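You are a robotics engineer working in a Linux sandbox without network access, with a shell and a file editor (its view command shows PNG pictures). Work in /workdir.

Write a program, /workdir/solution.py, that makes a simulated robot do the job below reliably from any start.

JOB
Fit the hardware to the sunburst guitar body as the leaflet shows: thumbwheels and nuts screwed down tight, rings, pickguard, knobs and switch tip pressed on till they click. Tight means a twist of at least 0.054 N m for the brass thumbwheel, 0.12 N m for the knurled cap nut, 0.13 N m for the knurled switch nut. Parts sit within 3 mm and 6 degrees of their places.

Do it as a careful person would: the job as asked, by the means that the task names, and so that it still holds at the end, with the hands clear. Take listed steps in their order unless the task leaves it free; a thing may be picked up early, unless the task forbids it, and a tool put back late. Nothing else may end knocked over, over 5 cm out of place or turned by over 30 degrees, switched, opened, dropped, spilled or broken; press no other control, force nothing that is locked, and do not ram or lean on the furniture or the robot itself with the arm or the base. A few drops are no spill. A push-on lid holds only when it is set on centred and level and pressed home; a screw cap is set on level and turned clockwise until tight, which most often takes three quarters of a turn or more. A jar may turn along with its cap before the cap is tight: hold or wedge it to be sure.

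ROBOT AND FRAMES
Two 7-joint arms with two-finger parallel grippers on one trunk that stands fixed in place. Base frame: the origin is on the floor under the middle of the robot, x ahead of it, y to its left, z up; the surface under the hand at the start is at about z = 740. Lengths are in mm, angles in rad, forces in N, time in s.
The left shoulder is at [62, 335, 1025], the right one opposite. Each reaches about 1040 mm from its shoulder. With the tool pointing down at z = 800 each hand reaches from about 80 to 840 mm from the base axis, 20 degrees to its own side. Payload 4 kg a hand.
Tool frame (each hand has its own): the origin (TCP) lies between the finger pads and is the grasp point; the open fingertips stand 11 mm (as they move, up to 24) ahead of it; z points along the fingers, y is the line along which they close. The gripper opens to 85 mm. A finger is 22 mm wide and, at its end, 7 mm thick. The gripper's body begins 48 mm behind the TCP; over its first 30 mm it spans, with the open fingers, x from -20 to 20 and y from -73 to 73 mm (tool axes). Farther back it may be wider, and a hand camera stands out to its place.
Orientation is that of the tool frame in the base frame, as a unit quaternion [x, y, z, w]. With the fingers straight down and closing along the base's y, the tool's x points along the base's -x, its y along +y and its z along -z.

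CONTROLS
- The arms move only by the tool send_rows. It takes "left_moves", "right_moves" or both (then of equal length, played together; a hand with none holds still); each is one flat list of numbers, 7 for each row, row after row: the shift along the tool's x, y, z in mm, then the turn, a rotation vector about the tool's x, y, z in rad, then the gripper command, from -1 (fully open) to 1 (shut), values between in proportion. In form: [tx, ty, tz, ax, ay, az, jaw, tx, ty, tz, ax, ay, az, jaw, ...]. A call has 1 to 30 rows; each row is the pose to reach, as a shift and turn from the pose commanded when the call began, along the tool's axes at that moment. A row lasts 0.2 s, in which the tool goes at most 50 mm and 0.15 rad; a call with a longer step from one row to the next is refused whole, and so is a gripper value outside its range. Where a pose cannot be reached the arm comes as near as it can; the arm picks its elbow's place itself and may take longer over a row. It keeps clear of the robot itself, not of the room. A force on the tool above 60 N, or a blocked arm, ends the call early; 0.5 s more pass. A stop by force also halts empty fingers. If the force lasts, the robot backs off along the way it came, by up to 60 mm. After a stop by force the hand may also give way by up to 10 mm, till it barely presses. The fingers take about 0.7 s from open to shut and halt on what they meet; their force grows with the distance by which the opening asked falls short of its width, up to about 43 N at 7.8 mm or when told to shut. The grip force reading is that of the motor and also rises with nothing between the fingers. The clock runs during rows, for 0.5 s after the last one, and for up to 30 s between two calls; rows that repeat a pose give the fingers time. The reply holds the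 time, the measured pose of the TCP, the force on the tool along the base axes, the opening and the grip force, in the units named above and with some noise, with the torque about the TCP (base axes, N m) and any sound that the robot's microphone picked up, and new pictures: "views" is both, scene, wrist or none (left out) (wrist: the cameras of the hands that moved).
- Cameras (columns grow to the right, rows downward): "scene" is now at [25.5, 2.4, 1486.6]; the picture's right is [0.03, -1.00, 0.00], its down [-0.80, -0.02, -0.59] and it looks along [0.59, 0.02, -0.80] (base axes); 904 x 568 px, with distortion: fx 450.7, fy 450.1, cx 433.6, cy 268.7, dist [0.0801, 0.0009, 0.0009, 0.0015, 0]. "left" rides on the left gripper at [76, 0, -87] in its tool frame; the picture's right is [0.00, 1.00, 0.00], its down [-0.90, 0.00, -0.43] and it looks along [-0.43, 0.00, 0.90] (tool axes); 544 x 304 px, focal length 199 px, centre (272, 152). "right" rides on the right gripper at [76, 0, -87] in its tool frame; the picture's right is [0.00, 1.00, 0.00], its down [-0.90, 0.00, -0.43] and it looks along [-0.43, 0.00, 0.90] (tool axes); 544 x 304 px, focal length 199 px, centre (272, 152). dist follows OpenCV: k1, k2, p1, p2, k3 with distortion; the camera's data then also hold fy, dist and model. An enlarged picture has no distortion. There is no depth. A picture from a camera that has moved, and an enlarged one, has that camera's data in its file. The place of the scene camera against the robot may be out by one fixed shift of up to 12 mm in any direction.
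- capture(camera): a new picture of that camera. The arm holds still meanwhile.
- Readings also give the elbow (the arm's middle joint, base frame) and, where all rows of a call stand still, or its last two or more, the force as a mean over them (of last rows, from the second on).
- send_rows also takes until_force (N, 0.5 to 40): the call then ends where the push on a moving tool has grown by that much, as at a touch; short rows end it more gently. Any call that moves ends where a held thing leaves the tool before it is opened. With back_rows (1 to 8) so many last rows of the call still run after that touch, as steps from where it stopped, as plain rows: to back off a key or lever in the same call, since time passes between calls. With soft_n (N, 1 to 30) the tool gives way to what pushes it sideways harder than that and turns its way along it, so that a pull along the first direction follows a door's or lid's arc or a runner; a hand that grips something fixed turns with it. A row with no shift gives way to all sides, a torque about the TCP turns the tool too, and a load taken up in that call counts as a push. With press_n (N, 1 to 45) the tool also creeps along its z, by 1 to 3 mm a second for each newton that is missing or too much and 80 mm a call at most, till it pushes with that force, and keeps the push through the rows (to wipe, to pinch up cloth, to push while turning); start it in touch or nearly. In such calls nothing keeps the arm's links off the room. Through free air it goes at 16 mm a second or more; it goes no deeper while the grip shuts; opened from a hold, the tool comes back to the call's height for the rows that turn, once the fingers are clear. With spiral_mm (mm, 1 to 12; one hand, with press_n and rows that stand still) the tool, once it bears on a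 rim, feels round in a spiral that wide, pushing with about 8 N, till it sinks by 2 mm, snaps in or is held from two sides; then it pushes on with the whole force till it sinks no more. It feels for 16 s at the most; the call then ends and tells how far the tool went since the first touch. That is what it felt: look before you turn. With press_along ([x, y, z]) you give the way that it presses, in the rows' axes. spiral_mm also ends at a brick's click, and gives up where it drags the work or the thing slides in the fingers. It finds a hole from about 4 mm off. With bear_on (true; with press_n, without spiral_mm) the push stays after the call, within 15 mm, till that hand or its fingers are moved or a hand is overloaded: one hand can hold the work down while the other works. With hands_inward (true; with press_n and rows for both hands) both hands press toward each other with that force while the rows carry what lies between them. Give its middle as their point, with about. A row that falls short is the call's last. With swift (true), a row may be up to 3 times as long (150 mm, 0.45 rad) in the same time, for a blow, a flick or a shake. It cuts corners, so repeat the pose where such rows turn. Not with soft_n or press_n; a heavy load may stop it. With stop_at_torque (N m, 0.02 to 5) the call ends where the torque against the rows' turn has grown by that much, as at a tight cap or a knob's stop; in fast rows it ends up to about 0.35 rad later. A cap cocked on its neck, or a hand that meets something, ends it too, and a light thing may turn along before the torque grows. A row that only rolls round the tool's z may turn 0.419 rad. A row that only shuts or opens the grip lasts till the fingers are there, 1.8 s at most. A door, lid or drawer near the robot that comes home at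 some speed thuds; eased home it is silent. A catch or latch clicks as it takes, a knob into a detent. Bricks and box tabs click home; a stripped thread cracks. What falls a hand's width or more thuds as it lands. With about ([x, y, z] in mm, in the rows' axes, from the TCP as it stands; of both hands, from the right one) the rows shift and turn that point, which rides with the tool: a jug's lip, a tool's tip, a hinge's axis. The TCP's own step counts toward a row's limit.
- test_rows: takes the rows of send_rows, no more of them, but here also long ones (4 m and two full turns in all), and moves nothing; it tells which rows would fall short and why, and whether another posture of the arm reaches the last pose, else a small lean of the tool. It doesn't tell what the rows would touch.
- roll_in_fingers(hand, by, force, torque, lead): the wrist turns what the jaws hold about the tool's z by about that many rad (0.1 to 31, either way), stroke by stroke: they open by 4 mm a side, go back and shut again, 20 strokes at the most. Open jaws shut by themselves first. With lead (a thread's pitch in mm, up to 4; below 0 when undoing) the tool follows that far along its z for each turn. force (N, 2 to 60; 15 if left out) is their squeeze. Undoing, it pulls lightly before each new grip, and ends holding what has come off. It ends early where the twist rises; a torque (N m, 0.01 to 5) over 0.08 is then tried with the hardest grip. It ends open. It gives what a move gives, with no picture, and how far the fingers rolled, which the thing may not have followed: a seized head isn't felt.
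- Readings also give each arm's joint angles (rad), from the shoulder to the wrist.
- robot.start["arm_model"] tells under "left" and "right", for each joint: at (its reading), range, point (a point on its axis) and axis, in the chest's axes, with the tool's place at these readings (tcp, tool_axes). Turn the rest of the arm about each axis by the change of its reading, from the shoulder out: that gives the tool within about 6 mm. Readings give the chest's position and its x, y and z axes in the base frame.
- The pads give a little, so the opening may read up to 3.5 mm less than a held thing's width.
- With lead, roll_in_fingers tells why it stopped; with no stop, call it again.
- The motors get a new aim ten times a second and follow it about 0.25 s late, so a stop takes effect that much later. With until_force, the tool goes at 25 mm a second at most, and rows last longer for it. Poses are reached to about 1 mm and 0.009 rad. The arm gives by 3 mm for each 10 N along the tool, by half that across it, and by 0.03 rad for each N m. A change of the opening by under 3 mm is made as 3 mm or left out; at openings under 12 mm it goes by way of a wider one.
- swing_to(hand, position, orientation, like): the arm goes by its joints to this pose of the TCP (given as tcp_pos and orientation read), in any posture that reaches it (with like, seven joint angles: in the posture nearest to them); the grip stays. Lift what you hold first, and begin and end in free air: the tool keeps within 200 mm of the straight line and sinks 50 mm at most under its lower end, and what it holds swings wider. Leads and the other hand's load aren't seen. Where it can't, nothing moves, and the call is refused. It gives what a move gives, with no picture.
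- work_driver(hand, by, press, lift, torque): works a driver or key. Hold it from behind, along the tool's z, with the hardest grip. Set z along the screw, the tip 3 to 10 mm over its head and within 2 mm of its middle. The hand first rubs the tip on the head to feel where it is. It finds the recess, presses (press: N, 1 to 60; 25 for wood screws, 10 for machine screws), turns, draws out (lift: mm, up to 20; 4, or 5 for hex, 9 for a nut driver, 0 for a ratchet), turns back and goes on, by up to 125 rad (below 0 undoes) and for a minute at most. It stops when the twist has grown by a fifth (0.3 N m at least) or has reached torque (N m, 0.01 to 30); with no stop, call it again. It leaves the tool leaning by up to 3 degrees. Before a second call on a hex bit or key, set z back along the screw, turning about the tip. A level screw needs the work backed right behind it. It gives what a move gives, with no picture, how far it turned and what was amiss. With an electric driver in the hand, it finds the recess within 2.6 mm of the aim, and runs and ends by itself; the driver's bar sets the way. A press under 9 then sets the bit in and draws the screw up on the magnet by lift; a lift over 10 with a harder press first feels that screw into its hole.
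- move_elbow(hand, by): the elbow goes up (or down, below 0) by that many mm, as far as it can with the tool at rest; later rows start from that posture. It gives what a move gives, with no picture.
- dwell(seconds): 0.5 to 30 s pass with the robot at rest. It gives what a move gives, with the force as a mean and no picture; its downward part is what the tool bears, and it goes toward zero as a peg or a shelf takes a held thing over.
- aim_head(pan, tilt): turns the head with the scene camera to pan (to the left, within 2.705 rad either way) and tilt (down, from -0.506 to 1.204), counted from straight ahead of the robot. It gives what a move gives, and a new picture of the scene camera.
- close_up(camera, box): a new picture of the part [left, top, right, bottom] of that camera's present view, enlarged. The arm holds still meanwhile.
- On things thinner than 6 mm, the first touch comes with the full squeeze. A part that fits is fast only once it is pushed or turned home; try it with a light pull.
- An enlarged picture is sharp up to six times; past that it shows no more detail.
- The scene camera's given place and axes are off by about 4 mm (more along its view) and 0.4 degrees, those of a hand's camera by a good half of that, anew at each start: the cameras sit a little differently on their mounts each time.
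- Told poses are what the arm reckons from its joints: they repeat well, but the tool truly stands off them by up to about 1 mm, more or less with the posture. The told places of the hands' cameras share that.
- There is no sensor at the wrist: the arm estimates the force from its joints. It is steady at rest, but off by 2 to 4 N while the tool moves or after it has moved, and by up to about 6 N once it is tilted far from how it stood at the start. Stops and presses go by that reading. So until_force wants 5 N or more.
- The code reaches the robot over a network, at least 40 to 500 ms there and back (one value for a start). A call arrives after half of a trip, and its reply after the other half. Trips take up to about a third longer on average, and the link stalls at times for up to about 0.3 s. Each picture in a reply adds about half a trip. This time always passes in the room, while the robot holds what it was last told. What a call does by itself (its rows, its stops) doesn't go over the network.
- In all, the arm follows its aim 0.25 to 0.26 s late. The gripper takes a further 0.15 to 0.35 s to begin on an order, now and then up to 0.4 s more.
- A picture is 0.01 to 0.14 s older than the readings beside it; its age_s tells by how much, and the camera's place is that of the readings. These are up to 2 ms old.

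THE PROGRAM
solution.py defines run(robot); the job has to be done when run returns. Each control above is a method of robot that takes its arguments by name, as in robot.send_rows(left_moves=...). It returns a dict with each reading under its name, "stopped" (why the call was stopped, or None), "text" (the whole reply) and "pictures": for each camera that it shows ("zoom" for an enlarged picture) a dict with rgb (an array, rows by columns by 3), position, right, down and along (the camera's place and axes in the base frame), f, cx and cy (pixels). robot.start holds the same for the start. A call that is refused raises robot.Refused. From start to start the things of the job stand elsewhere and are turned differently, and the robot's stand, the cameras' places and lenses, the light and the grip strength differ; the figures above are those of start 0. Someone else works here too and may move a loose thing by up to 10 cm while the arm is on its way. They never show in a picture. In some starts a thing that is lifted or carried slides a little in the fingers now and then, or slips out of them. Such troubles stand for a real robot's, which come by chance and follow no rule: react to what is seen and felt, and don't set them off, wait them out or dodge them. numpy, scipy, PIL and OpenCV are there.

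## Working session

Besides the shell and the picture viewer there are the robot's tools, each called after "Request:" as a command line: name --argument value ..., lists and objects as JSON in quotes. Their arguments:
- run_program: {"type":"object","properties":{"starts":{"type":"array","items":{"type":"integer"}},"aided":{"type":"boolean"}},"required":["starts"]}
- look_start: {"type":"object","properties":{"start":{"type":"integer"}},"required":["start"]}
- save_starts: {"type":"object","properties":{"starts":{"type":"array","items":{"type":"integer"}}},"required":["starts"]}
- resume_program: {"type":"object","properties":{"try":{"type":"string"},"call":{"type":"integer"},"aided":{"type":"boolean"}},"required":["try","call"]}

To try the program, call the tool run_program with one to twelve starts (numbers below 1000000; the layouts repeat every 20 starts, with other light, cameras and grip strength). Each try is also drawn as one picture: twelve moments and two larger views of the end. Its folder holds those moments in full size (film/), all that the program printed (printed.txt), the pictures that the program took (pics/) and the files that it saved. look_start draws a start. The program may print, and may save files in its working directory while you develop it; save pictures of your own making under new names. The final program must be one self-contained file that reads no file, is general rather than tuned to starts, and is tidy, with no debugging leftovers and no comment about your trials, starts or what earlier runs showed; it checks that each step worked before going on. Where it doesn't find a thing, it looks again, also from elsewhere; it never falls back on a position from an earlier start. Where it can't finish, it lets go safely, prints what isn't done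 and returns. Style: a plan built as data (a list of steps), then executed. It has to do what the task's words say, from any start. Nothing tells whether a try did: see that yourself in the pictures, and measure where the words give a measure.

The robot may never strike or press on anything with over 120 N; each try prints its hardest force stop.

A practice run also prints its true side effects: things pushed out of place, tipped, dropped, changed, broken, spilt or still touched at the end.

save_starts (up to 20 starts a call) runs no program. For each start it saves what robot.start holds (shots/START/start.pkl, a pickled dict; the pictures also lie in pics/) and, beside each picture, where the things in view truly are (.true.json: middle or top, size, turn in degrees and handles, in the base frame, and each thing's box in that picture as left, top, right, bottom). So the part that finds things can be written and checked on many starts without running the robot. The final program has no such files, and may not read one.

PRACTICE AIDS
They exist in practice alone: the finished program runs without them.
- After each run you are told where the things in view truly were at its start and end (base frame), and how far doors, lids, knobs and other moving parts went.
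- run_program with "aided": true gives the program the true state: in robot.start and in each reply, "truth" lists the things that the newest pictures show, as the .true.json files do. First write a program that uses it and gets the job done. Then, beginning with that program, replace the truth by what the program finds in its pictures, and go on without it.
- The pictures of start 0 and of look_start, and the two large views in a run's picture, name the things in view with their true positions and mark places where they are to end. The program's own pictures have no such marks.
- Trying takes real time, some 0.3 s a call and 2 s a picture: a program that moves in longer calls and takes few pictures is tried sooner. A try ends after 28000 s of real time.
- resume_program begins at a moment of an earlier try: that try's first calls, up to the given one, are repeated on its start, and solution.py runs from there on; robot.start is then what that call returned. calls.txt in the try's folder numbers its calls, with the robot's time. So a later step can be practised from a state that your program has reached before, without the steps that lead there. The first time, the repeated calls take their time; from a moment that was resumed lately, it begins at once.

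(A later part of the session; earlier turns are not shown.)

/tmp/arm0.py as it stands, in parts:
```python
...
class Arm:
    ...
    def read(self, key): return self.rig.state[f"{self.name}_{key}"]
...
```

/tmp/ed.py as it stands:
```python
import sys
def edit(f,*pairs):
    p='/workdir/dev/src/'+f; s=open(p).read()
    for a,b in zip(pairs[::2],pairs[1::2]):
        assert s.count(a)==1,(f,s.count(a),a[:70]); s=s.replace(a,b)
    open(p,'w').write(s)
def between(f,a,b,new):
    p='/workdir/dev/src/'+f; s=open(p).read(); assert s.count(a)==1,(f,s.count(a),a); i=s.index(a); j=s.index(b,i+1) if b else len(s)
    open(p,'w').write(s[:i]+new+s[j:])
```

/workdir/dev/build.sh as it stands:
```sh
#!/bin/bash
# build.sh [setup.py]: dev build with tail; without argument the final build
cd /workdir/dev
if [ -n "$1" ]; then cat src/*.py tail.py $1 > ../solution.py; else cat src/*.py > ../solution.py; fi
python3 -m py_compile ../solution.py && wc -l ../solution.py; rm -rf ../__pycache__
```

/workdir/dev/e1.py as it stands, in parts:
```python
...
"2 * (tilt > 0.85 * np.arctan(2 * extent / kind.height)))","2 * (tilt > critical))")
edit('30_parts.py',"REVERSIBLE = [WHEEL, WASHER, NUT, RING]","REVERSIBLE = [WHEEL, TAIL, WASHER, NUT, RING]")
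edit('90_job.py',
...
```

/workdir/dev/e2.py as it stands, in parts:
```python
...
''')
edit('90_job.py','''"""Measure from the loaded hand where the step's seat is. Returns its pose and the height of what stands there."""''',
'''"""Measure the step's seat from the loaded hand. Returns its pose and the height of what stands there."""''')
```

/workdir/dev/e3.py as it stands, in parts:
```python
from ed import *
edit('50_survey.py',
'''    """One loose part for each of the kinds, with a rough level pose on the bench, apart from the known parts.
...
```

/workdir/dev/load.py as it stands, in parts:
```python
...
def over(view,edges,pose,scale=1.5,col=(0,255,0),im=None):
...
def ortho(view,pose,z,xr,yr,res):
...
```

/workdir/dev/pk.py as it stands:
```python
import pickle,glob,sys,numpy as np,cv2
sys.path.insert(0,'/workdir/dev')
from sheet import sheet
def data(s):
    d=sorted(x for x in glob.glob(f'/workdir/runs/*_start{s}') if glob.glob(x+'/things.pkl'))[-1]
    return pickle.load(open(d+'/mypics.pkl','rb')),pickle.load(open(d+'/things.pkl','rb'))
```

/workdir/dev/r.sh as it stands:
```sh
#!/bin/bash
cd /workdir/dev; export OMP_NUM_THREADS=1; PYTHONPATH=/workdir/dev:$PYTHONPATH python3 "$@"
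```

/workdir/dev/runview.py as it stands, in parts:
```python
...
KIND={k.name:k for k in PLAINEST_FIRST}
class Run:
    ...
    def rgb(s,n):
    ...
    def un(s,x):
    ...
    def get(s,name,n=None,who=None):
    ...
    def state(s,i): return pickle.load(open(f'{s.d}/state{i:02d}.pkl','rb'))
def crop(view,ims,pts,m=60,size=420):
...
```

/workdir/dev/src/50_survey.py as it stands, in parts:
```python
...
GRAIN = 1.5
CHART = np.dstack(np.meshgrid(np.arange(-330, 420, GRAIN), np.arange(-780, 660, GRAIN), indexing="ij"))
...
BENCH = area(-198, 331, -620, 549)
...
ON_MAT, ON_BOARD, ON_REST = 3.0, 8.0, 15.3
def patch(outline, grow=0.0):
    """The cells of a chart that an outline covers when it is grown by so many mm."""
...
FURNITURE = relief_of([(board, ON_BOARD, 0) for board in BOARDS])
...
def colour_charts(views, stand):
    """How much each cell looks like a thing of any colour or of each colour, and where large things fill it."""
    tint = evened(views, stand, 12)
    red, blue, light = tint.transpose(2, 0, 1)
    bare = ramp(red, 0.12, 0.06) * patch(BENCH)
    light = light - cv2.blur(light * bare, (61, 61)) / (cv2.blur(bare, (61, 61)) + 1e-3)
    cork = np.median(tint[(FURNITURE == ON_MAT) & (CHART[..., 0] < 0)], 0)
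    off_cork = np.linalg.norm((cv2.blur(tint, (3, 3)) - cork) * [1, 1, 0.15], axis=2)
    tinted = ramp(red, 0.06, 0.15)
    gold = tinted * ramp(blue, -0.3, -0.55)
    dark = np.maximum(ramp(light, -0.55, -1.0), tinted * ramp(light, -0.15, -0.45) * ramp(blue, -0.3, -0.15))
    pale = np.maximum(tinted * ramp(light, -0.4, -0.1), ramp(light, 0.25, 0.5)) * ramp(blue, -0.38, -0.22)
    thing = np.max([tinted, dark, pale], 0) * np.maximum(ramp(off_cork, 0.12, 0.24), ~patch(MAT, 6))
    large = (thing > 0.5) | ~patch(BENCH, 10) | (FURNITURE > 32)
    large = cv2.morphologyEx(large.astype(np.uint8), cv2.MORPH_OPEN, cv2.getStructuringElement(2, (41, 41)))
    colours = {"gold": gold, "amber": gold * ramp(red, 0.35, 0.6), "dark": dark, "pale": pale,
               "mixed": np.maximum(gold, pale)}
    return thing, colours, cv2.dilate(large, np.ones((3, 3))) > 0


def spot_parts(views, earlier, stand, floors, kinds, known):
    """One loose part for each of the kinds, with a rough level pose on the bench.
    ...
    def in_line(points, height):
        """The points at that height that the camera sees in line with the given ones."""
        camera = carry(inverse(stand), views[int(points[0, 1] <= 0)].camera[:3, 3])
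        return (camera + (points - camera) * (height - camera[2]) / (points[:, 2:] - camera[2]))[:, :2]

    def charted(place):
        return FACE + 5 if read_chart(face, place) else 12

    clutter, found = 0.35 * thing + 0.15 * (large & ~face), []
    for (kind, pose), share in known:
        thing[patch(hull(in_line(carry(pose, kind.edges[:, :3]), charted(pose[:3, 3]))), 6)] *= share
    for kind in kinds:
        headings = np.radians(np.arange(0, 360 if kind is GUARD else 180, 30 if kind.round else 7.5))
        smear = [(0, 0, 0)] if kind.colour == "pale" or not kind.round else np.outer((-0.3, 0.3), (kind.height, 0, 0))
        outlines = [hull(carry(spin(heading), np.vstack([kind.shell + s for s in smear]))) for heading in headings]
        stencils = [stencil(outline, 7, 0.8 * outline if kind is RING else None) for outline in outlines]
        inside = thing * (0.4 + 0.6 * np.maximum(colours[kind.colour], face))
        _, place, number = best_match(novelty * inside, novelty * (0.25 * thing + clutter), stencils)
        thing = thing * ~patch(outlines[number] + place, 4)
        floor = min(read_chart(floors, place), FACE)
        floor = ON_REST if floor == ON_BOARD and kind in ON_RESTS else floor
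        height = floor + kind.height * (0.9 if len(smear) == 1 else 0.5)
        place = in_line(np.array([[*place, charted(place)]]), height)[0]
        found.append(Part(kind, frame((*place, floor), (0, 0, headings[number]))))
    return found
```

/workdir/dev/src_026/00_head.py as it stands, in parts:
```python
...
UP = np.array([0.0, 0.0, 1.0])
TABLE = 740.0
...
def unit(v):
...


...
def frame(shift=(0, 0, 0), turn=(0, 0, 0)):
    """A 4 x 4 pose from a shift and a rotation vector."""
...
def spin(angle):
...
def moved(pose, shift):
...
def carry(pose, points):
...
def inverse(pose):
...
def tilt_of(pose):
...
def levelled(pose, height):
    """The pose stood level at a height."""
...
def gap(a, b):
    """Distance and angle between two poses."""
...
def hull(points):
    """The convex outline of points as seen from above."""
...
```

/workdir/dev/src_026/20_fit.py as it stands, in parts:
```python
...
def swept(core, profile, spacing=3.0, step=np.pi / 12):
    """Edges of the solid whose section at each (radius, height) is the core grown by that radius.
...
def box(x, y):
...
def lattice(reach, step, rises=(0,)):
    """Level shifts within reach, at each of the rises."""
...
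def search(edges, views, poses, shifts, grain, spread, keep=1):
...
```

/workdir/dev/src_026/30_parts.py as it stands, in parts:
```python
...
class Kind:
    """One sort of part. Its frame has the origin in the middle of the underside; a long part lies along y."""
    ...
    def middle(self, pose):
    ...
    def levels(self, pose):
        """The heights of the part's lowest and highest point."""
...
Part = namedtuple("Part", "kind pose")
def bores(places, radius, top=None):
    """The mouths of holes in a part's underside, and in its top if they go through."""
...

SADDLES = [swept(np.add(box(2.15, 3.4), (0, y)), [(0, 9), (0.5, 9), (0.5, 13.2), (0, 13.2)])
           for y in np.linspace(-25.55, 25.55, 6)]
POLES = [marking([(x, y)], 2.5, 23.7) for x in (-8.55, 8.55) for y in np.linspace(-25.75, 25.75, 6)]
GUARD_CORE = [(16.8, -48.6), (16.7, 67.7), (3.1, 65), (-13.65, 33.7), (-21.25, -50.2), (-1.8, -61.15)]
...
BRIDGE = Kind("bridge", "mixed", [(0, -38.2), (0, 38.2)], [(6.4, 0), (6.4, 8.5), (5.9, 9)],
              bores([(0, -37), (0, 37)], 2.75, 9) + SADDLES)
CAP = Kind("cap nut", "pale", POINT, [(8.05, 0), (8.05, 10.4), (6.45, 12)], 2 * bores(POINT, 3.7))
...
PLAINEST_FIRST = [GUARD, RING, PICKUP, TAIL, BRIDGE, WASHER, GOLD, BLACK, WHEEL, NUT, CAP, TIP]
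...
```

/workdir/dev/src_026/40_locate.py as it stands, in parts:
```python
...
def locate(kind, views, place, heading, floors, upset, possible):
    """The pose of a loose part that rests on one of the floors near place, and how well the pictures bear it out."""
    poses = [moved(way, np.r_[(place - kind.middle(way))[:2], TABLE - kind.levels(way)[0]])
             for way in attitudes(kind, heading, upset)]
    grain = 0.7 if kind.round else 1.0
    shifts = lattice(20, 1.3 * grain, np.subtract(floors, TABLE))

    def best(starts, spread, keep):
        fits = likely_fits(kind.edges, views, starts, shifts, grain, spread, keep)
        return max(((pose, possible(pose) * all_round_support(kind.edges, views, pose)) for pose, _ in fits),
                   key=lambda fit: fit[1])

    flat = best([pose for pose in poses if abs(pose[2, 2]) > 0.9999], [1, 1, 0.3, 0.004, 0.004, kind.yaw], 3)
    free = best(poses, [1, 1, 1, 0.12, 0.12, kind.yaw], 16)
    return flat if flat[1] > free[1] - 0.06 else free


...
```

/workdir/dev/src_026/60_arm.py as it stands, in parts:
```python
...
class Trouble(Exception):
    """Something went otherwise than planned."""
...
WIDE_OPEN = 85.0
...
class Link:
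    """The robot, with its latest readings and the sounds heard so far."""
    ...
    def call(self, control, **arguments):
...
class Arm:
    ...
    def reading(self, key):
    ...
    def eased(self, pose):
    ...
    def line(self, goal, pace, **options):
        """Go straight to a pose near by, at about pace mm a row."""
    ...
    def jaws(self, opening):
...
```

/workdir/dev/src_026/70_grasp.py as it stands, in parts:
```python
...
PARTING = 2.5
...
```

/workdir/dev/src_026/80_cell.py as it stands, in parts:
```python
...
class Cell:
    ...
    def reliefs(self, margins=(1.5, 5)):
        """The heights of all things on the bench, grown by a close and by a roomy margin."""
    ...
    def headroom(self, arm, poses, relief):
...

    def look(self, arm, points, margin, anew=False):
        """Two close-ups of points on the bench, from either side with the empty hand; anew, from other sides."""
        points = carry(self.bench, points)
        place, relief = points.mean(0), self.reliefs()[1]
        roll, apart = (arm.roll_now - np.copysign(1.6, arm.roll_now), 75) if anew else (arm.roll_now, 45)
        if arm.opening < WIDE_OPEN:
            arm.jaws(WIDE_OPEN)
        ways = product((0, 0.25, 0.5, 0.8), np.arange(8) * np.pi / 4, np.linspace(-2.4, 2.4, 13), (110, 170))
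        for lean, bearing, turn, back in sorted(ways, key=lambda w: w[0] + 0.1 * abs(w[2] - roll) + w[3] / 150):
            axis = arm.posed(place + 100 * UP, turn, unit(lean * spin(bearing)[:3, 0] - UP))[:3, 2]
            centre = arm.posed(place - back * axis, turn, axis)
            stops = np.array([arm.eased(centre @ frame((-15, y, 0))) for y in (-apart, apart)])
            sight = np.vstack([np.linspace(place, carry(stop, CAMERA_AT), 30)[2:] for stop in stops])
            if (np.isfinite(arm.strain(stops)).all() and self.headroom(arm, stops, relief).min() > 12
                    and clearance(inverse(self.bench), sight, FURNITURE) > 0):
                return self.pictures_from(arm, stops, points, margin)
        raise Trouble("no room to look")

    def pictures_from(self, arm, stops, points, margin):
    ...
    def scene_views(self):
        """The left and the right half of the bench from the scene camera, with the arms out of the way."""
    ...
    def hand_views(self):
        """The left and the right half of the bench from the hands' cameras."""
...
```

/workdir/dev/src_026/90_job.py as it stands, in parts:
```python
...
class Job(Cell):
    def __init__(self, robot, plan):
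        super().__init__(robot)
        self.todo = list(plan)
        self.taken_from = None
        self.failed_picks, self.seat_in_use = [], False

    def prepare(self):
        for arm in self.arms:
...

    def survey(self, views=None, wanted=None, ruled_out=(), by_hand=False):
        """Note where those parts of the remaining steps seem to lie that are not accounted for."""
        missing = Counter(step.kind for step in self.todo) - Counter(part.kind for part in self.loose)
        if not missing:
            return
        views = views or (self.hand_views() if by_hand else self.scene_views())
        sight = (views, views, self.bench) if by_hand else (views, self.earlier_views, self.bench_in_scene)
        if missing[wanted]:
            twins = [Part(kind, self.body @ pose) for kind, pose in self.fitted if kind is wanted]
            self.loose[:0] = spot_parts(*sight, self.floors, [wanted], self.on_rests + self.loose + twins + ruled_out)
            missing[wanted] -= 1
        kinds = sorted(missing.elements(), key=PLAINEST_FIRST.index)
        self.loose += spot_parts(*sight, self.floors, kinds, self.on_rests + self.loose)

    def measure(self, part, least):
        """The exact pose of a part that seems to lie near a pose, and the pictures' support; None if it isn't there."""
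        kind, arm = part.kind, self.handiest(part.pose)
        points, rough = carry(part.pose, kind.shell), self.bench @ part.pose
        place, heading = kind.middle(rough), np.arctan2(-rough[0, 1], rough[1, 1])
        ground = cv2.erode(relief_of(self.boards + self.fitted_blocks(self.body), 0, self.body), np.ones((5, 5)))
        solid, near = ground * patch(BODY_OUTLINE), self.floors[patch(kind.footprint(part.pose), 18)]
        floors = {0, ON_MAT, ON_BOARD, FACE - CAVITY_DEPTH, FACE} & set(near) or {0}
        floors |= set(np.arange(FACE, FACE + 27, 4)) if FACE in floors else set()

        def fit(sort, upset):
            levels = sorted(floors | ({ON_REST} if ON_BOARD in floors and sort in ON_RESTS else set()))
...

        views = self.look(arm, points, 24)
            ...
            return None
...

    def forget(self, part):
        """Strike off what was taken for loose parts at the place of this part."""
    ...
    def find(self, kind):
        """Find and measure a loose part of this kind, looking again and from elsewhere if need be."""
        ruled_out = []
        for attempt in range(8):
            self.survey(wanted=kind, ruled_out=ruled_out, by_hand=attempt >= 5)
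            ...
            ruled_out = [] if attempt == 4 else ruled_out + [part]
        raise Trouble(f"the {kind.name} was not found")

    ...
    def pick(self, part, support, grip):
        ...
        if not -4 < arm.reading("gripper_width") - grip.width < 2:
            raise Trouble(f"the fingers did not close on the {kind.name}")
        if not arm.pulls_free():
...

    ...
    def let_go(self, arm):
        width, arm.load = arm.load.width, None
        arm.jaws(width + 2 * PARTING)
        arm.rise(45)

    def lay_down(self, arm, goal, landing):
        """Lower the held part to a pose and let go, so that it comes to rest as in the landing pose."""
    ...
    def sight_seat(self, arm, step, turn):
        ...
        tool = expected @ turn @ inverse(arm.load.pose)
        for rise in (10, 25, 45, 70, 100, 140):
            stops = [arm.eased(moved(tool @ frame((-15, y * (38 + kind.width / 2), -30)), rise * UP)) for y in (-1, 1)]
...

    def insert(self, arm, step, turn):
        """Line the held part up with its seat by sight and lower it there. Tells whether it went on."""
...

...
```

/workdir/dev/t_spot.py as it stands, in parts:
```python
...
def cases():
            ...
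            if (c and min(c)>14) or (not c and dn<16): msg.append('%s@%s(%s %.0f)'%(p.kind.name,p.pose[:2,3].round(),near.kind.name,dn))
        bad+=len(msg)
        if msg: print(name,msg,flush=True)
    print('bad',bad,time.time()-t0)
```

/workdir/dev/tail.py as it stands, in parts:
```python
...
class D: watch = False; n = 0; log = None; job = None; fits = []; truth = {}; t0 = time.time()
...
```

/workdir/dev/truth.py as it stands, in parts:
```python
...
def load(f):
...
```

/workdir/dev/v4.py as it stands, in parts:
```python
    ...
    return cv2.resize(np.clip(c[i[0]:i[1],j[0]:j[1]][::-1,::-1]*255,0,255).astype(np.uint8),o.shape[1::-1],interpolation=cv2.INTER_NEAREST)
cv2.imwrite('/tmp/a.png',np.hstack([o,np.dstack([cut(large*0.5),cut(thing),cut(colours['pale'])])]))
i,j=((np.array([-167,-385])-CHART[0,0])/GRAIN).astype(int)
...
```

```bash
cd /workdir/dev; cat > e4.py <<'EOF'
from ed import *
edit('50_survey.py',
'''    clutter, found = 0.35 * thing + 0.15 * (large & ~face), []
    for (kind, pose), share in known:
        thing[patch(hull(in_line(carry(pose, kind.edges[:, :3]), charted(pose[:3, 3]))), 6)] *= share
''','''    def covered(part):
        return patch(hull(in_line(carry(part.pose, part.kind.edges[:, :3]), charted(part.pose[:3, 3]))), 6)

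    clutter, found = 0.35 * thing + 0.15 * (large & ~face), []
    for part, share in known:
        thing[covered(part)] *= share
''',
"        thing = thing * ~patch(outlines[number] + place, 4)\n","",
"""(0, 0, headings[number]))))
    return found""","""(0, 0, headings[number]))))
        thing[covered(found[-1])] = 0
    return found""")
between('90_job.py','    def survey(self','    def measure(self','''    def survey(self, views=None, wanted=None, by_hand=False):
        """Note where those parts of the remaining steps seem to lie that are not accounted for."""
        missing = Counter(step.kind for step in self.todo) - Counter(part.kind for part in self.loose)
        if not missing:
            return
        views = views or (self.hand_views() if by_hand else self.scene_views())
        sight = (views, views, self.bench) if by_hand else (views, self.earlier_views, self.bench_in_scene)
        rests = [(part, 0.2) for part in self.on_rests]
        if missing[wanted]:  # it may have been taken for a part of like shape
            known = [(part, 0.55 if part.kind.round == wanted.round else 0.3) for part in self.loose]
            known += [(Part(kind, self.body @ pose), 0) for kind, pose in self.fitted if kind is wanted]
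            known += [(part, 0.4) for part in self.ruled_out]
            self.loose[:0] = spot_parts(*sight, self.floors, [wanted], rests + known)
            missing[wanted] -= 1
        kinds = sorted(missing.elements(), key=PLAINEST_FIRST.index)
        self.loose += spot_parts(*sight, self.floors, kinds, rests + [(part, 0) for part in self.loose])

''')
between('90_job.py','        ruled_out = []\n        for attempt','        raise Trouble(f"the {kind.name} was not found")','''        for attempt in range(6):
            self.survey(wanted=kind, by_hand=attempt >= 4)
            part = next(part for part in self.loose if part.kind is kind)
            misses = sum(gap(pick, part.pose)[0] < 50 for pick in self.failed_picks) * (attempt < 4)
            found = self.measure(part, 0.34 + 0.06 * min(misses, 2))
            self.loose = [other for other in self.loose if other is not part]
            if found:
                part = Part(kind, found[0])
                self.forget(part)
                return part, found[1]
            self.ruled_out.append(part)
''')
edit('90_job.py',
"""        self.failed_picks, self.seat_in_use = [], False

""","""        self.failed_picks, self.ruled_out, self.seat_in_use = [], [], False

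""",
"""        self.failed_picks, self.seat_in_use = [], False
        if not""","""        self.failed_picks, self.ruled_out, self.seat_in_use = [], [], False
        if not""")
EOF
python3 e4.py; python3 - <<'EOF'
p='/workdir/dev/t_spot.py'; s=open(p).read()
s=s.replace("        bad+=len(msg)\n","""        for kind in {p.kind for p in found if any(m.startswith(p.kind.name+'@') for m in msg)}:
            mine=[p for p in found if p.kind is kind]; ok=lambda p: min([np.linalg.norm((p.pose-t.pose)[:2,3]) for t in T if t.kind is kind] or [99])
            wrong=max(mine,key=ok); out=[wrong]
            for k in range(6):
                known=[(p,0.55 if p.kind.round==kind.round else 0.3) for p in found if p.kind is not kind]+[(p,0) for p in mine if p is not wrong]+[(p,0.4) for p in out]
                out+=spot_parts(views,views,stand,floors,[kind],known)
                if ok(out[-1])<20: break
            msg.append('%s after %d'%(kind.name,k+1))
        bad+=len(msg)
""")
open(p,'w').write(s)
EOF
(./r.sh t_spot.py 0 2 > /tmp/o0.txt &  ./r.sh t_spot.py 1 2 > /tmp/o1.txt; wait); cat /tmp/o0.txt /tmp/o1.txt
```

```text
019_start17 ['pickup ring@[ 10. 275.](pickup ring 14)', 'cap nut@[ 180. -305.](cap nut 18)', 'pickup ring after 1', 'cap nut after 3']
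020_start12 ['gold knob@[ -54. -319.](thumbwheel 2)', 'thumbwheel@[-185.  -99.](gold knob 8)', 'gold knob after 2', 'thumbwheel after 1']
022_start14 ['black knob@[   7. -329.](switch nut 1)', 'switch nut@[  99. -385.](cap nut 3)', 'cap nut@[-190. -228.](black knob 5)', 'black knob after 6', 'switch nut after 1', 'cap nut after 1']
023_start14 ['black knob@[   7. -330.](switch nut 0)', 'switch nut@[  99. -385.](cap nut 3)', 'cap nut@[-190. -228.](black knob 5)', 'black knob after 6', 'switch nut after 1', 'cap nut after 1']
025_start12 ['gold knob@[ -54. -319.](thumbwheel 2)', 'thumbwheel@[-185.  -99.](gold knob 8)', 'gold knob after 2', 'thumbwheel after 1']
026_start32 ['pickup@[-59. 502.](pickup 16)', 'gold knob@[ -53. -318.](thumbwheel 2)', 'thumbwheel@[-185.  -99.](gold knob 8)', 'pickup after 3', 'gold knob after 2', 'thumbwheel after 1']
bad 30 220.1335747241974
023_start12 ['gold knob@[ -54. -319.](thumbwheel 2)', 'thumbwheel@[-185.  -99.](gold knob 8)', 'gold knob after 2', 'thumbwheel after 1']
023_start15 ['pickguard@[130. 418.](pickguard 46)', 'pickguard after 6']
023_start17 ['pickup ring@[ 10. 275.](pickup ring 14)', 'cap nut@[ 180. -305.](cap nut 18)', 'pickup ring after 1', 'cap nut after 3']
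025_start14 ['black knob@[   7. -330.](switch nut 0)', 'switch nut@[  99. -387.](cap nut 2)', 'cap nut@[-190. -228.](black knob 5)', 'black knob after 6', 'switch nut after 1', 'cap nut after 1']
025_start17 ['pickup ring@[ 10. 275.](pickup ring 14)', 'cap nut@[ 180. -305.](cap nut 18)', 'pickup ring after 1', 'cap nut after 3']
bad 20 203.61839246749878
```

```bash
cd /workdir/dev; cat > v5.py <<'EOF'
from t_spot import *
spots={'022_start14':(-180,-228,'dark',60),'023_start15':(120,400,'dark',130),'023_start17':(180,-305,'pale',60),'026_start32':(-175,-99,'gold',60)}
rows=[]
for name,views,stand,floors,T in cases():
    if name not in spots: continue
    x,y,col,h=spots[name]; thing,colours,large=colour_charts(views,stand); xr,yr=(x-h,x+h),(y-h,y+h)
    o=ortho(views[int(y<0)],stand,12,xr,yr,2*h/380)[:380,:380]
    def cut(c):
        i=((np.array(xr)-CHART[0,0,0])/GRAIN).astype(int); j=((np.array(yr)-CHART[0,0,1])/GRAIN).astype(int)
        return cv2.resize(np.clip(c[i[0]:i[1],j[0]:j[1]][::-1,::-1]*255,0,255).astype(np.uint8),o.shape[1::-1],interpolation=cv2.INTER_NEAREST)
    rows.append(np.hstack([o,np.dstack([cut(large*1.0),cut(thing*0.8),cut(colours[col])])]))
cv2.imwrite('/tmp/a.png',np.vstack([np.hstack(rows[:2]),np.hstack(rows[2:])]))
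EOF
rm -f /tmp/a.png; ./r.sh v5.py
```

```text
(no output)
```

View /tmp/a.png

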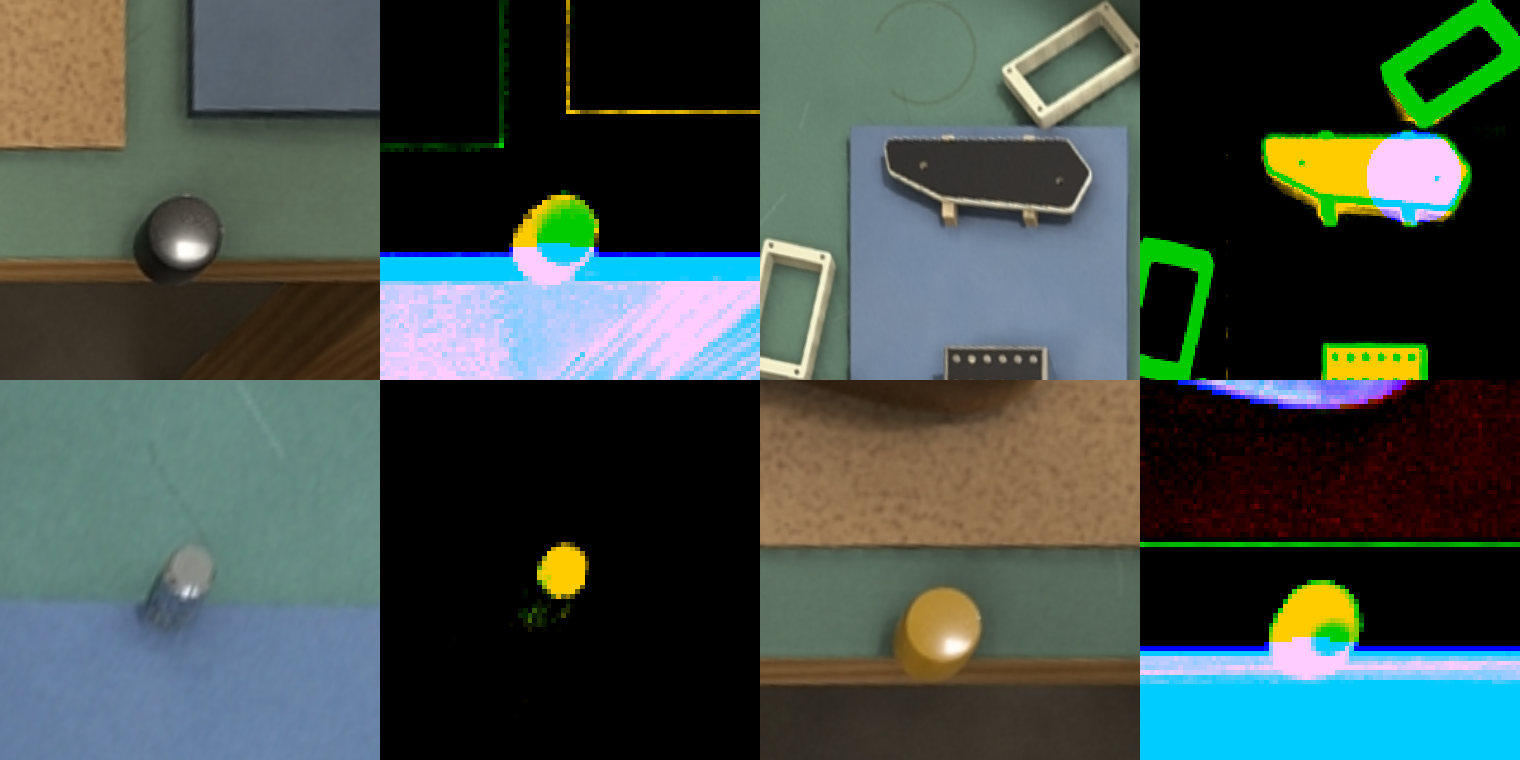

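```bash
cd /workdir/dev; cat > e5.py <<'EOF'
from ed import *
edit('50_survey.py',
"    large = (thing > 0.5) | ~patch(BENCH, 10) | (FURNITURE > 32)\n",
"    large = ((thing > 0.5) & (FURNITURE != ON_BOARD)) | ~patch(BENCH, 10) | (FURNITURE > 32)\n",
"""np.maximum(colours[kind.colour], face))
""","""np.maximum(colours[kind.colour], face))
        inside = np.where(past_edge, cv2.dilate(inside, np.ones((17, 1))), inside)
""",
"""    clutter, found = 0.35 * thing + 0.15 * (large & ~face), []
""","""    past_edge = large & (CHART[..., 0] < BENCH[0][0] + 18)  # a part at the table's front edge goes on there unseen
    clutter, found = 0.35 * thing + 0.15 * (large & ~face), []
""")
edit('80_cell.py',
'''    def look(self, arm, points, margin, anew=False):
        """Two close-ups of points on the bench, from either side with the empty hand; anew, from other sides."""
        points = carry(self.bench, points)
        place, relief = points.mean(0), self.reliefs()[1]
        roll, apart = (arm.roll_now - np.copysign(1.6, arm.roll_now), 75) if anew else (arm.roll_now, 45)
        if arm.opening < WIDE_OPEN:
            arm.jaws(WIDE_OPEN)
''','''    def viewpoints(self, arm, place, anew=False):
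        """Two tool poses that show a place from either side; anew, from other sides."""
        relief = self.reliefs()[1]
        roll, apart = (arm.roll_now - np.copysign(1.6, arm.roll_now), 75) if anew else (arm.roll_now, 45)
''',
'''                return self.pictures_from(arm, stops, points, margin)
        raise Trouble("no room to look")
''','''                return list(stops)
        raise Trouble("no room to look")

    def look(self, arm, points, margin, anew=False):
        """Two close-ups of points on the bench, taken with the empty hand."""
        points = carry(self.bench, points)
        if arm.opening < WIDE_OPEN:
            arm.jaws(WIDE_OPEN)
        return self.pictures_from(arm, self.viewpoints(arm, points.mean(0), anew), points, margin)
''')
between('90_job.py','        for rise in (10, 25, 45, 70, 100, 140):','    def insert(self','''        near = [[arm.eased(moved(tool @ frame((-15, y * (38 + kind.width / 2), -30)), rise * UP)) for y in (-1, 1)]
                for rise in (10, 25, 45, 70) if rise * np.hypot(*tool[:2, 2]) < 35]  # higher up the fingers hide it
        near = [stops for stops in near if self.headroom(arm, stops, relief).min() > 5]
        guesses = [expected @ spin(angle) for angle in ([0] if kind.round else [0, -0.025, 0.025])]
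        points = carry(expected, marks[:, :3])
        for stops in near[:1] + [None]:
            views = self.pictures_from(arm, stops or self.viewpoints(arm, points.mean(0)), points, 13)
            found, support = search(marks, views, guesses, lattice(8, 0.4, (-1, 0, 1)), 0.4,
                                    [1, 1, 0.5, 1e-4, 1e-4, kind.yaw / 8], keep=3)
            if support > 0.3:
                self.body = levelled(inverse(self.bench) @ found @ inverse(seat), 0)
                return found, marks[:, 2].max()
        raise Trouble(f"the seat of the {kind.name} is not to be seen")

''')
EOF
python3 e5.py; (./r.sh t_spot.py 0 2 > /tmp/o0.txt &  ./r.sh t_spot.py 1 2 > /tmp/o1.txt; wait); cat /tmp/o0.txt /tmp/o1.txt
```

```text
019_start17 ['pickup ring@[ 10. 275.](pickup ring 14)', 'cap nut@[ 180. -305.](cap nut 18)', 'pickup ring after 1', 'cap nut after 3']
026_start32 ['pickup@[-59. 502.](pickup 16)', 'pickup after 3']
bad 6 187.69066429138184
023_start17 ['pickup ring@[ 10. 275.](pickup ring 14)', 'cap nut@[ 180. -305.](cap nut 18)', 'pickup ring after 1', 'cap nut after 3']
025_start17 ['pickup ring@[ 10. 275.](pickup ring 14)', 'cap nut@[ 180. -305.](cap nut 18)', 'pickup ring after 1', 'cap nut after 3']
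bad 8 194.04093742370605
```

```bash
cd /workdir/dev; cat > v6.py <<'EOF'
from runview import *
R=Run('026_start32')
ims=[]
for n,i in ((199,0),(314,3),(417,3),(521,3)):
    n,a,k,r=R.get('locate',n)[0]; pose=np.array(r[0]); v=a[1][i]
    ims+=crop(v,[cv2.resize(v.rgb[:,:,::-1],None,fx=4,fy=4,interpolation=cv2.INTER_CUBIC)],carry(pose,BRIDGE.shell[BRIDGE.shell[:,1]>10]),8,450)
row=np.hstack(ims); ims=[]
n,a,k,r=R.get('locate',521)[0]; pose=np.array(r[0])
for v in a[1]: ims+=crop(v,[over(v,BRIDGE.edges,pose,2)],carry(pose,BRIDGE.shell),25,450)
cv2.imwrite('/tmp/a.png',np.vstack([row,np.hstack(ims)])); print(a[4])
EOF
rm -f /tmp/a.png; ./r.sh v6.py
```

```text
[740. 743.]
```

View /tmp/a.png

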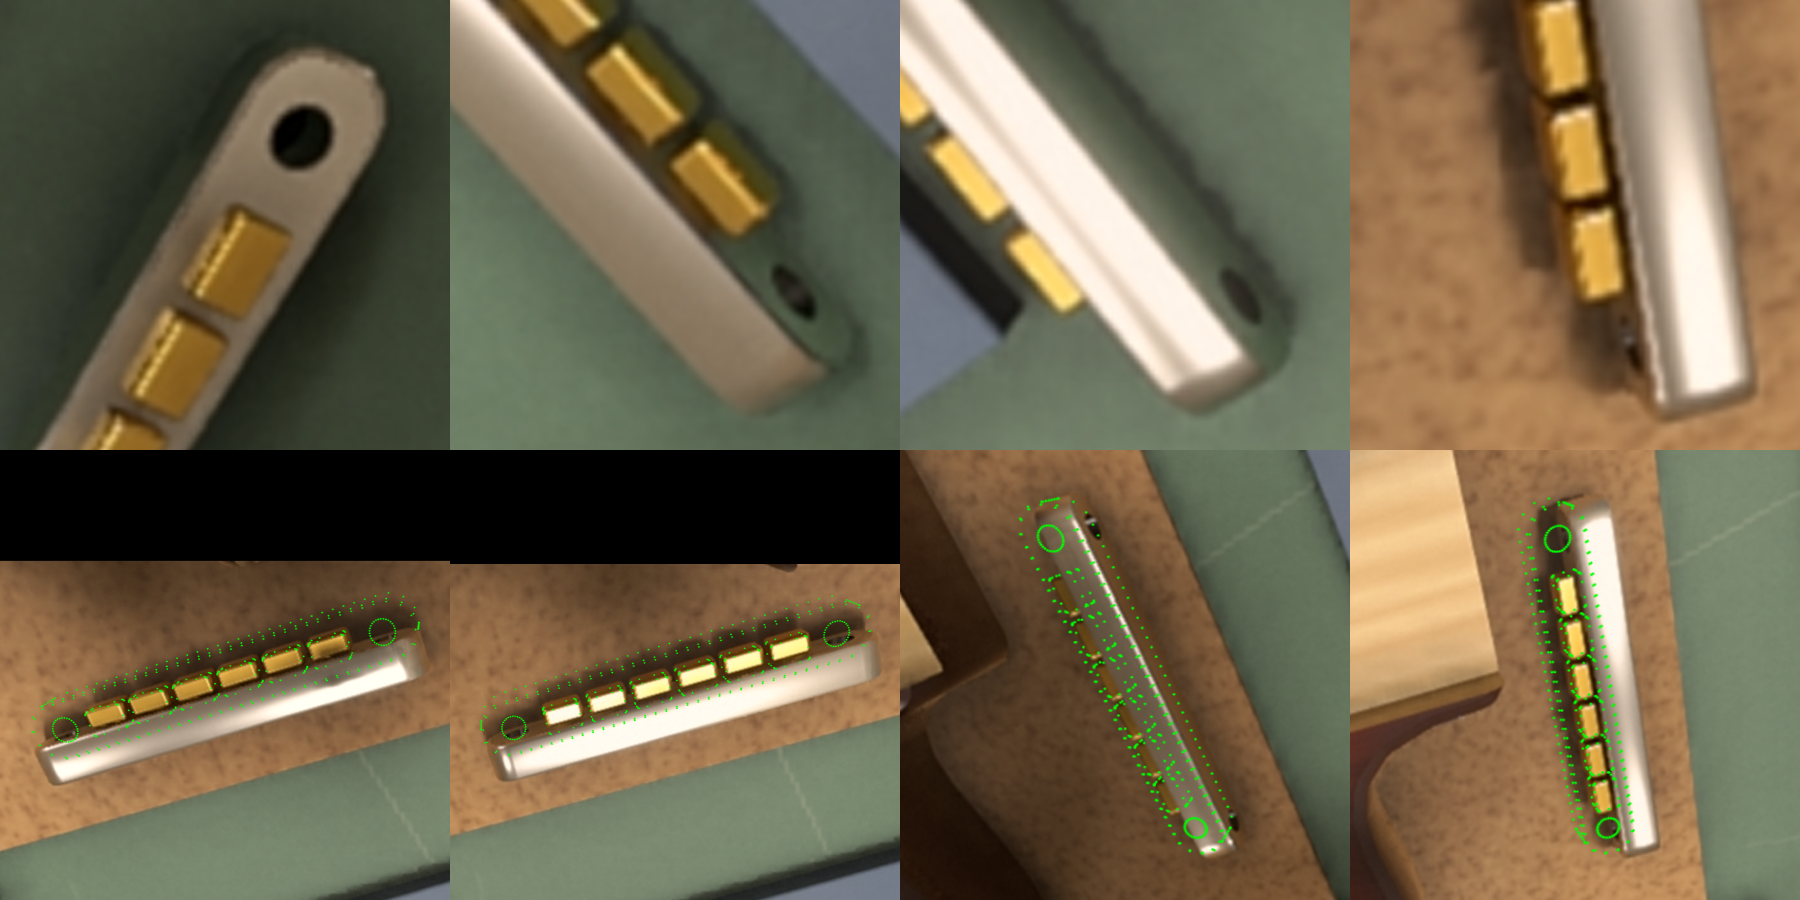

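```bash
cd /workdir/dev; cat > t_br.py <<'EOF'
from runview import *
import load,time
def variant(v):
    S=np.vstack(SADDLES)
    if v=='A': S=S[S[:,2]>10.5]
    if v=='B': S=S[S[:,2]>13]
    if v=='C': S=S[S[:,2]>10.5]; S=S[(S[:,12]>0)|(np.arange(len(S))%2==0)]
    return Kind("bridge","mixed",[(0,-38.2),(0,38.2)],[(6.4,0),(6.4,8.5),(5.9,9)],bores([(0,-37),(0,37)],2.75,9)+[S])
print(len(BRIDGE.edges),len(np.vstack(SADDLES)))
cases=[('026_start32',n,l) for n,l in ((199,'up'),(234,'side'),(256,'side'),(337,'side'),(439,'side'),(521,'side'),(289,'ring'),(372,'ring'),(395,'ring'))]+[('025_start16',89,'side'),('025_start11',116,'up8')]
for name,n,l in cases[int(sys.argv[1])::2]:
    R=Run(name); _,a,k,r=R.get('locate',n)[0]; out=[]
    for v in '0ABC':
        K=variant(v); p,s=locate(K,a[1],np.array(a[2]),a[3],np.array(a[4]),a[5],lambda p:1)
        out.append('%s t%3.0f z%.0f %.2f'%(v,np.degrees(tilt_of(p)),K.levels(p)[0]-TABLE,s))
    print(name,n,l,' | '.join(out),flush=True)
EOF
(./r.sh t_br.py 0 > /tmp/o0.txt &  ./r.sh t_br.py 1 > /tmp/o1.txt; wait); cat /tmp/o0.txt /tmp/o1.txt
```

```text
782 360
026_start32 199 up 0 t  0 z0 0.68 | A t  0 z0 0.69 | B t  0 z0 0.69 | C t  0 z0 0.68
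026_start32 256 side 0 t 89 z1 0.41 | A t 93 z1 0.50 | B t 93 z1 0.42 | C t 93 z1 0.50
026_start32 439 side 0 t 90 z1 0.44 | A t 90 z1 0.50 | B t 90 z1 0.46 | C t 89 z0 0.51
026_start32 289 ring 0 t  0 z3 0.28 | A t  0 z3 0.33 | B t  0 z2 0.33 | C t  0 z3 0.30
026_start32 395 ring 0 t 75 z6 0.33 | A t 74 z1 0.32 | B t 74 z1 0.36 | C t 71 z9 0.31
025_start11 116 up8 0 t  8 z7 0.65 | A t  8 z7 0.62 | B t  7 z7 0.63 | C t  9 z6 0.60
782 360
026_start32 234 side 0 t 94 z0 0.42 | A t 89 z0 0.54 | B t 88 z0 0.52 | C t 94 z0 0.51
026_start32 337 side 0 t 89 z0 0.40 | A t 95 z1 0.45 | B t 95 z1 0.41 | C t 96 z1 0.47
026_start32 521 side 0 t  0 z-1 0.38 | A t 88 z2 0.50 | B t  0 z-1 0.39 | C t  0 z-1 0.36
026_start32 372 ring 0 t 94 z7 0.35 | A t  0 z8 0.29 | B t101 z0 0.36 | C t  0 z8 0.28
025_start16 89 side 0 t 89 z8 0.58 | A t 90 z8 0.65 | B t 90 z8 0.65 | C t 91 z8 0.64
```

```bash
cd /workdir/dev; cat > e6.py <<'EOF'
from ed import *
edit('30_parts.py',
"""SADDLES = [swept(np.add(box(2.15, 3.4), (0, y)), [(0, 9), (0.5, 9), (0.5, 13.2), (0, 13.2)])
           for y in np.linspace(-25.55, 25.55, 6)]""",
"""SADDLES = [swept(np.add(box(2.15, 3.4), (0, y)), [(0, 9), (0.5, 9), (0.5, 13.2), (0, 13.2)])
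           for y in np.linspace(-25.55, 25.55, 6)]
SADDLE_TOPS = [edges[edges[:, 2] > 10.5] for edges in SADDLES]""",
"2.75, 9) + SADDLES)","2.75, 9) + SADDLE_TOPS)")
edit('40_locate.py',
"""    free = best(poses, [1, 1, 1, 0.12, 0.12, kind.yaw], 16)
""","""    ways_up = [[pose for pose in poses if round(0.72 * pose[2, 2]) == up] for up in (-1, 0, 1)]
    free = max((best(way, [1, 1, 1, 0.12, 0.12, kind.yaw], 12) for way in ways_up if way), key=lambda fit: fit[1])
""")
edit('90_job.py',
"""        arm.jaws(width + 2 * PARTING)
""","""        arm.jaws(width + 2 * PARTING)
        if abs(arm.pose[2, 1]) > 0.5:  # drawn back level, the upper finger tips the part over onto its underside
            arm.line(moved(arm.pose, -16 * unit(arm.pose[:3, 2] * [1, 1, 0])), 2, until_force=8)
""",
"""            raise Trouble(f"the fingers did not close on the {kind.name}")""",
"""            raise Trouble(f"the fingers closed to {arm.reading('gripper_width')} mm, not on the {kind.name}")""")
EOF
python3 e6.py; cat > t_reg.py <<'EOF'
from runview import *
import time
i=0; T=0; N=0
for d in sorted(glob.glob('/workdir/runs/026_start*')):
    R=Run(d.split('/')[-1]); seen=set()
    for f in R.fits:
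        if f[0]!='locate' or f[2][5]==0: continue
        k=KIND[f[2][0]]
        if not (k.round or k is BRIDGE) or (f[4][1]<0.3) or d.endswith(('27','32')) and f[1]>230: continue
        i+=1
        if i%int(sys.argv[2])!=int(sys.argv[1]): continue
        a=R.un(f[2]); t0=time.time(); p,s=locate(k,a[1],np.array(a[2]),a[3],np.array(a[4]),a[5],lambda p:1); T+=time.time()-t0; N+=1
        q=np.array(f[4][0])
        if np.linalg.norm(k.middle(p)-k.middle(q))>1.2 or abs(tilt_of(p)-tilt_of(q))>0.15 or s<f[4][1]-0.05: print(d[-2:],f[1],k.name,'was t%.0f %.2f now t%.0f %.2f'%(np.degrees(tilt_of(q)),f[4][1],np.degrees(tilt_of(p)),s),k.middle(p)-k.middle(q),flush=True)
print(N,T/N)
EOF
(timeout 560 ./r.sh t_reg.py 0 2 > /tmp/o0.txt &  timeout 560 ./r.sh t_reg.py 1 2 > /tmp/o1.txt; wait); cat /tmp/o0.txt /tmp/o1.txt; sed -n 395,416p ../runs/026_start21/calls.txt
```

```text
79 2.7857670482200914
24 355 cap nut was t0 0.34 now t153 0.41 [-0.36  0.35  2.8 ]
32 230 bridge was t25 0.33 now t11 0.29 [ 3.37 -1.04  0.05]
79 3.2823158849643757
395 1091.6 s send_rows
396 1093.5 s send_rows
397 1099.4 s send_rows
398 1100.8 s send_rows
399 1100.8 s close_up
400 1102.6 s send_rows
401 1105.9 s send_rows
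402 1107.3 s send_rows
403 1109.4 s send_rows
404 1110.9 s send_rows
405 1114.3 s send_rows
406 1114.4 s close_up
407 1119.7 s send_rows
408 1124.9 s send_rows
409 1126.4 s send_rows
410 1126.5 s close_up
411 1133.3 s send_rows
412 1135.8 s send_rows
413 1136.9 s send_rows
414 1138.7 s send_rows
415 1140.7 s send_rows
416 1141.8 s send_rows
```

```bash
cd /workdir/runs; grep -n "cap nut" 026_start24/log.txt | cut -c1-150 | head -24; for s in 21 22 23 25 26 28 31 33 35; do grep -h "locate" 026_start$s/log.txt | awk -v s=$s '{if ($(NF-1)<0.5) print s, $0}' | cut -c1-120 | head -6; done
cat > /workdir/dev/s_post.py <<'EOF'
def run(robot):
    link = Link(robot); link.state = {**robot.start}
    def show(tag, r=None):
        s = link.state; print(tag, np.array(s['right_tcp_pos']), np.array(s['right_joint angles']), np.array(s['right_elbow']), 'axis', Rotation.from_quat(s['right_orientation']).as_matrix()[:, 2], (r or {}).get('stopped'))
    show('start'); print([k for k in robot.start if k not in ('pictures',)][:40])
    D.log = open('log.txt', 'w')
    for by in (400, 400):
        try:
            t = link.state['t']; r = link.call('move_elbow', hand='right', by=by); show('elbow %.1fs' % (link.state['t'] - t), r); print(r['text'][:300])
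        except Trouble as e: print(e)
EOF
cd /workdir/dev; ./build.sh s_post.py; ./r.sh -c "
import pickle; s=pickle.load(open('/workdir/shots/1/start.pkl','rb'))
m=s['arm_model']['right']
for k in m: print(k,m[k])"
```

```text
45:[212 602s] STEP cap nut (-41, 151) real 975
46:[220 615s]    locate cap nut [ 426.7 -563.4  739.8] t0 off [ 1. -0. -0.] sup 0.68 2s
56:[271 797s] STEP cap nut (41, 151) real 1299
57:[275 803s]    locate cap nut [ 481. -322.  748.] t91 off [0. 2. 2.] sup 0.73 10s
58:[279 814s]    locate cap nut [ 480.9 -321.1  747.8] t85 off [0. 2. 2.] sup 0.43 9s
70:[320 906s]    locate cap nut [595.3  51.4 789.1] t0 off [  3.  -0. -16.] sup 0.00 9s
71:[324 922s]    locate cap nut [595.4  51.4 789.1] t0 off [  3.  -0. -16.] sup 0.00 15s
73:[331 951s]    locate cap nut [609.5  79.8 796.6] t180 off [-1. -3. -0.] sup 0.62 8s
74:[335 966s]    locate cap nut [609.4  79.9 796.6] t180 off [-0. -1. -0.] sup 0.56 17s
78:[355 1032s]    locate cap nut [443.5 138.2 743. ] t0 off [ 8. -9. -0.] sup 0.34 3s
79:[359 1042s]    locate cap nut [439.4 141.7 750.1] t89 off [ 3. -6.  1.] sup 0.52 11s
21 [192 507s]    locate bridge [ 631.7 -492.5  748. ] t0 off [-19.   8.  -0.] sup 0.03 2s
21 [196 514s]    locate bridge [ 631.8 -492.2  748. ] t0 off [-19.   8.  -0.] sup 0.03 27s
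22 [561 1321s]    locate gold knob [ 684.8 -291.3  762.4] t180 off [ 4. 21. -0.] sup 0.01 5s
22 [565 1329s]    locate gold knob [ 661.8 -310.1  762.5] t180 off [-19.   2.   0.] sup 0.01 6s
23 [265 775s]    locate cap nut [ 455.7 -457.6  740.1] t0 off [0. 0. 0.] sup 0.47 4s
23 [265 775s]    locate switch washer [ 457.5 -462.3  740. ] t0 off [ 2. -4. -5.] sup 0.07 0s
23 [265 775s]    locate switch nut [ 455.2 -458.8  739.2] t8 off [-1. -1. -4.] sup 0.29 0s
25 [266 774s]    locate cap nut [ 771.6 -592.5  740. ] t0 off [ 4. -1.  0.] sup 0.49 2s
25 [266 774s]    locate switch washer [ 771.7 -597.5  740. ] t0 off [ 4. -6. -5.] sup 0.05 0s
25 [266 774s]    locate switch nut [ 772.  -594.9  740. ] t0 off [ 4. -4. -3.] sup 0.23 0s
25 [520 1356s]    locate black knob [ 827.1 -372.9  739.9] t0 off [ 4.  2. -0.] sup 0.45 2s
25 [524 1364s]    locate black knob [ 826.9 -372.9  739.9] t0 off [ 2.  1. -0.] sup 0.44 4s
25 [571 1469s]    locate gold knob [ 828.2 -470.3  740. ] t0 off [ 2. -0.  0.] sup 0.49 5s
26 [261 761s]    locate cap nut [ 495.2 -590.1  739.9] t0 off [ 1. -2. -0.] sup 0.48 4s
26 [261 761s]    locate switch washer [ 496.9 -594.7  740. ] t0 off [ 2. -6. -5.] sup 0.09 0s
26 [261 761s]    locate switch nut [ 494.  -592.1  740. ] t0 off [-0. -4. -3.] sup 0.22 0s
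26 [673 1614s]    locate switch nut [ 560.6 -430.   755.4] t0 off [-0. -1.  0.] sup 0.44 2s
26 [677 1622s]    locate switch nut [ 560.2 -430.   754.9] t0 off [-0. -0. -0.] sup 0.44 7s
26 [677 1622s]    locate cap nut [ 560.  -429.9  748.3] t0 off [-1. -0. -4.] sup 0.24 0s
28 [748 1889s]    locate switch tip [ 695.8 -413.   752.8] t86 off [ 2. -4. -3.] sup 0.47 3s
28 [752 1898s]    locate switch tip [ 695.5 -412.9  752.2] t78 off [ 1. -2. -3.] sup 0.41 4s
31 [268 742s]    locate cap nut [ 684.  -328.3  739.9] t0 off [ 1.  0. -0.] sup 0.40 2s
31 [273 754s]    locate cap nut [ 683.7 -328.1  739.3] t0 off [ 0.  0. -1.] sup 0.41 5s
31 [273 754s]    locate switch washer [ 680.6 -329.9  739.9] t0 off [-3. -2. -5.] sup 0.06 0s
31 [273 754s]    locate switch nut [ 684.3 -327.6  740.1] t0 off [ 1.  1. -3.] sup 0.21 0s
31 [783 1864s]    locate switch tip [ 332.1 -166.6  747.3] t84 off [-3.  5. -3.] sup 0.45 5s
31 [887 2120s]    locate switch tip [ 330.  -169.6  747.9] t87 off [-0. -1. -0.] sup 0.48 4s
33 [83 267s]    locate thumbwheel [ 400.  -365.2  755.2] t0 off [ 1. -1. -0.] sup 0.45 2s
33 [87 275s]    locate thumbwheel [ 400.  -365.2  755. ] t0 off [ 0. -0. -0.] sup 0.49 3s
33 [87 275s]    locate gold knob [ 402.9 -362.8  747.9] t0 off [ 3.  2. -2.] sup 0.12 0s
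1718 ../solution.py
at [2.10609, -0.67562, 1.34687, 1.60413, 0.66078, 1.6818, 2.40768]
range [[-3.05433, 3.05433], [-2.19911, 2.19911], [-3.05433, 3.05433], [0.03491, 2.53073], [-3.05433, 3.05433], [-2.04204, 2.04204], [-3.05433, 3.05433]]
point [[60.0, -330.0, -128.4], [64.6, -327.3, 0.0], [137.2, -437.2, 164.2], [200.6, -546.9, 332.2], [351.0, -405.1, 359.6], [429.2, -334.6, 371.5], [429.4, -334.3, 204.1]]
axis [[0.0, 0.0, 1.0], [-0.8602, -0.51, 0.0], [-0.319, 0.538, -0.7803], [-0.579, 0.5412, 0.6098], [-0.7393, -0.6639, -0.1127], [-0.6681, 0.744, 0.0001], [-0.0014, -0.0014, 1.0]]
slides [False, False, False, False, False, False, False]
tcp [429.6, -334.1, 62.0]
tool_axes [[-1.0, 0.0022, -0.0014], [0.0022, 1.0, 0.0014], [0.0014, 0.0014, -1.0]]
```

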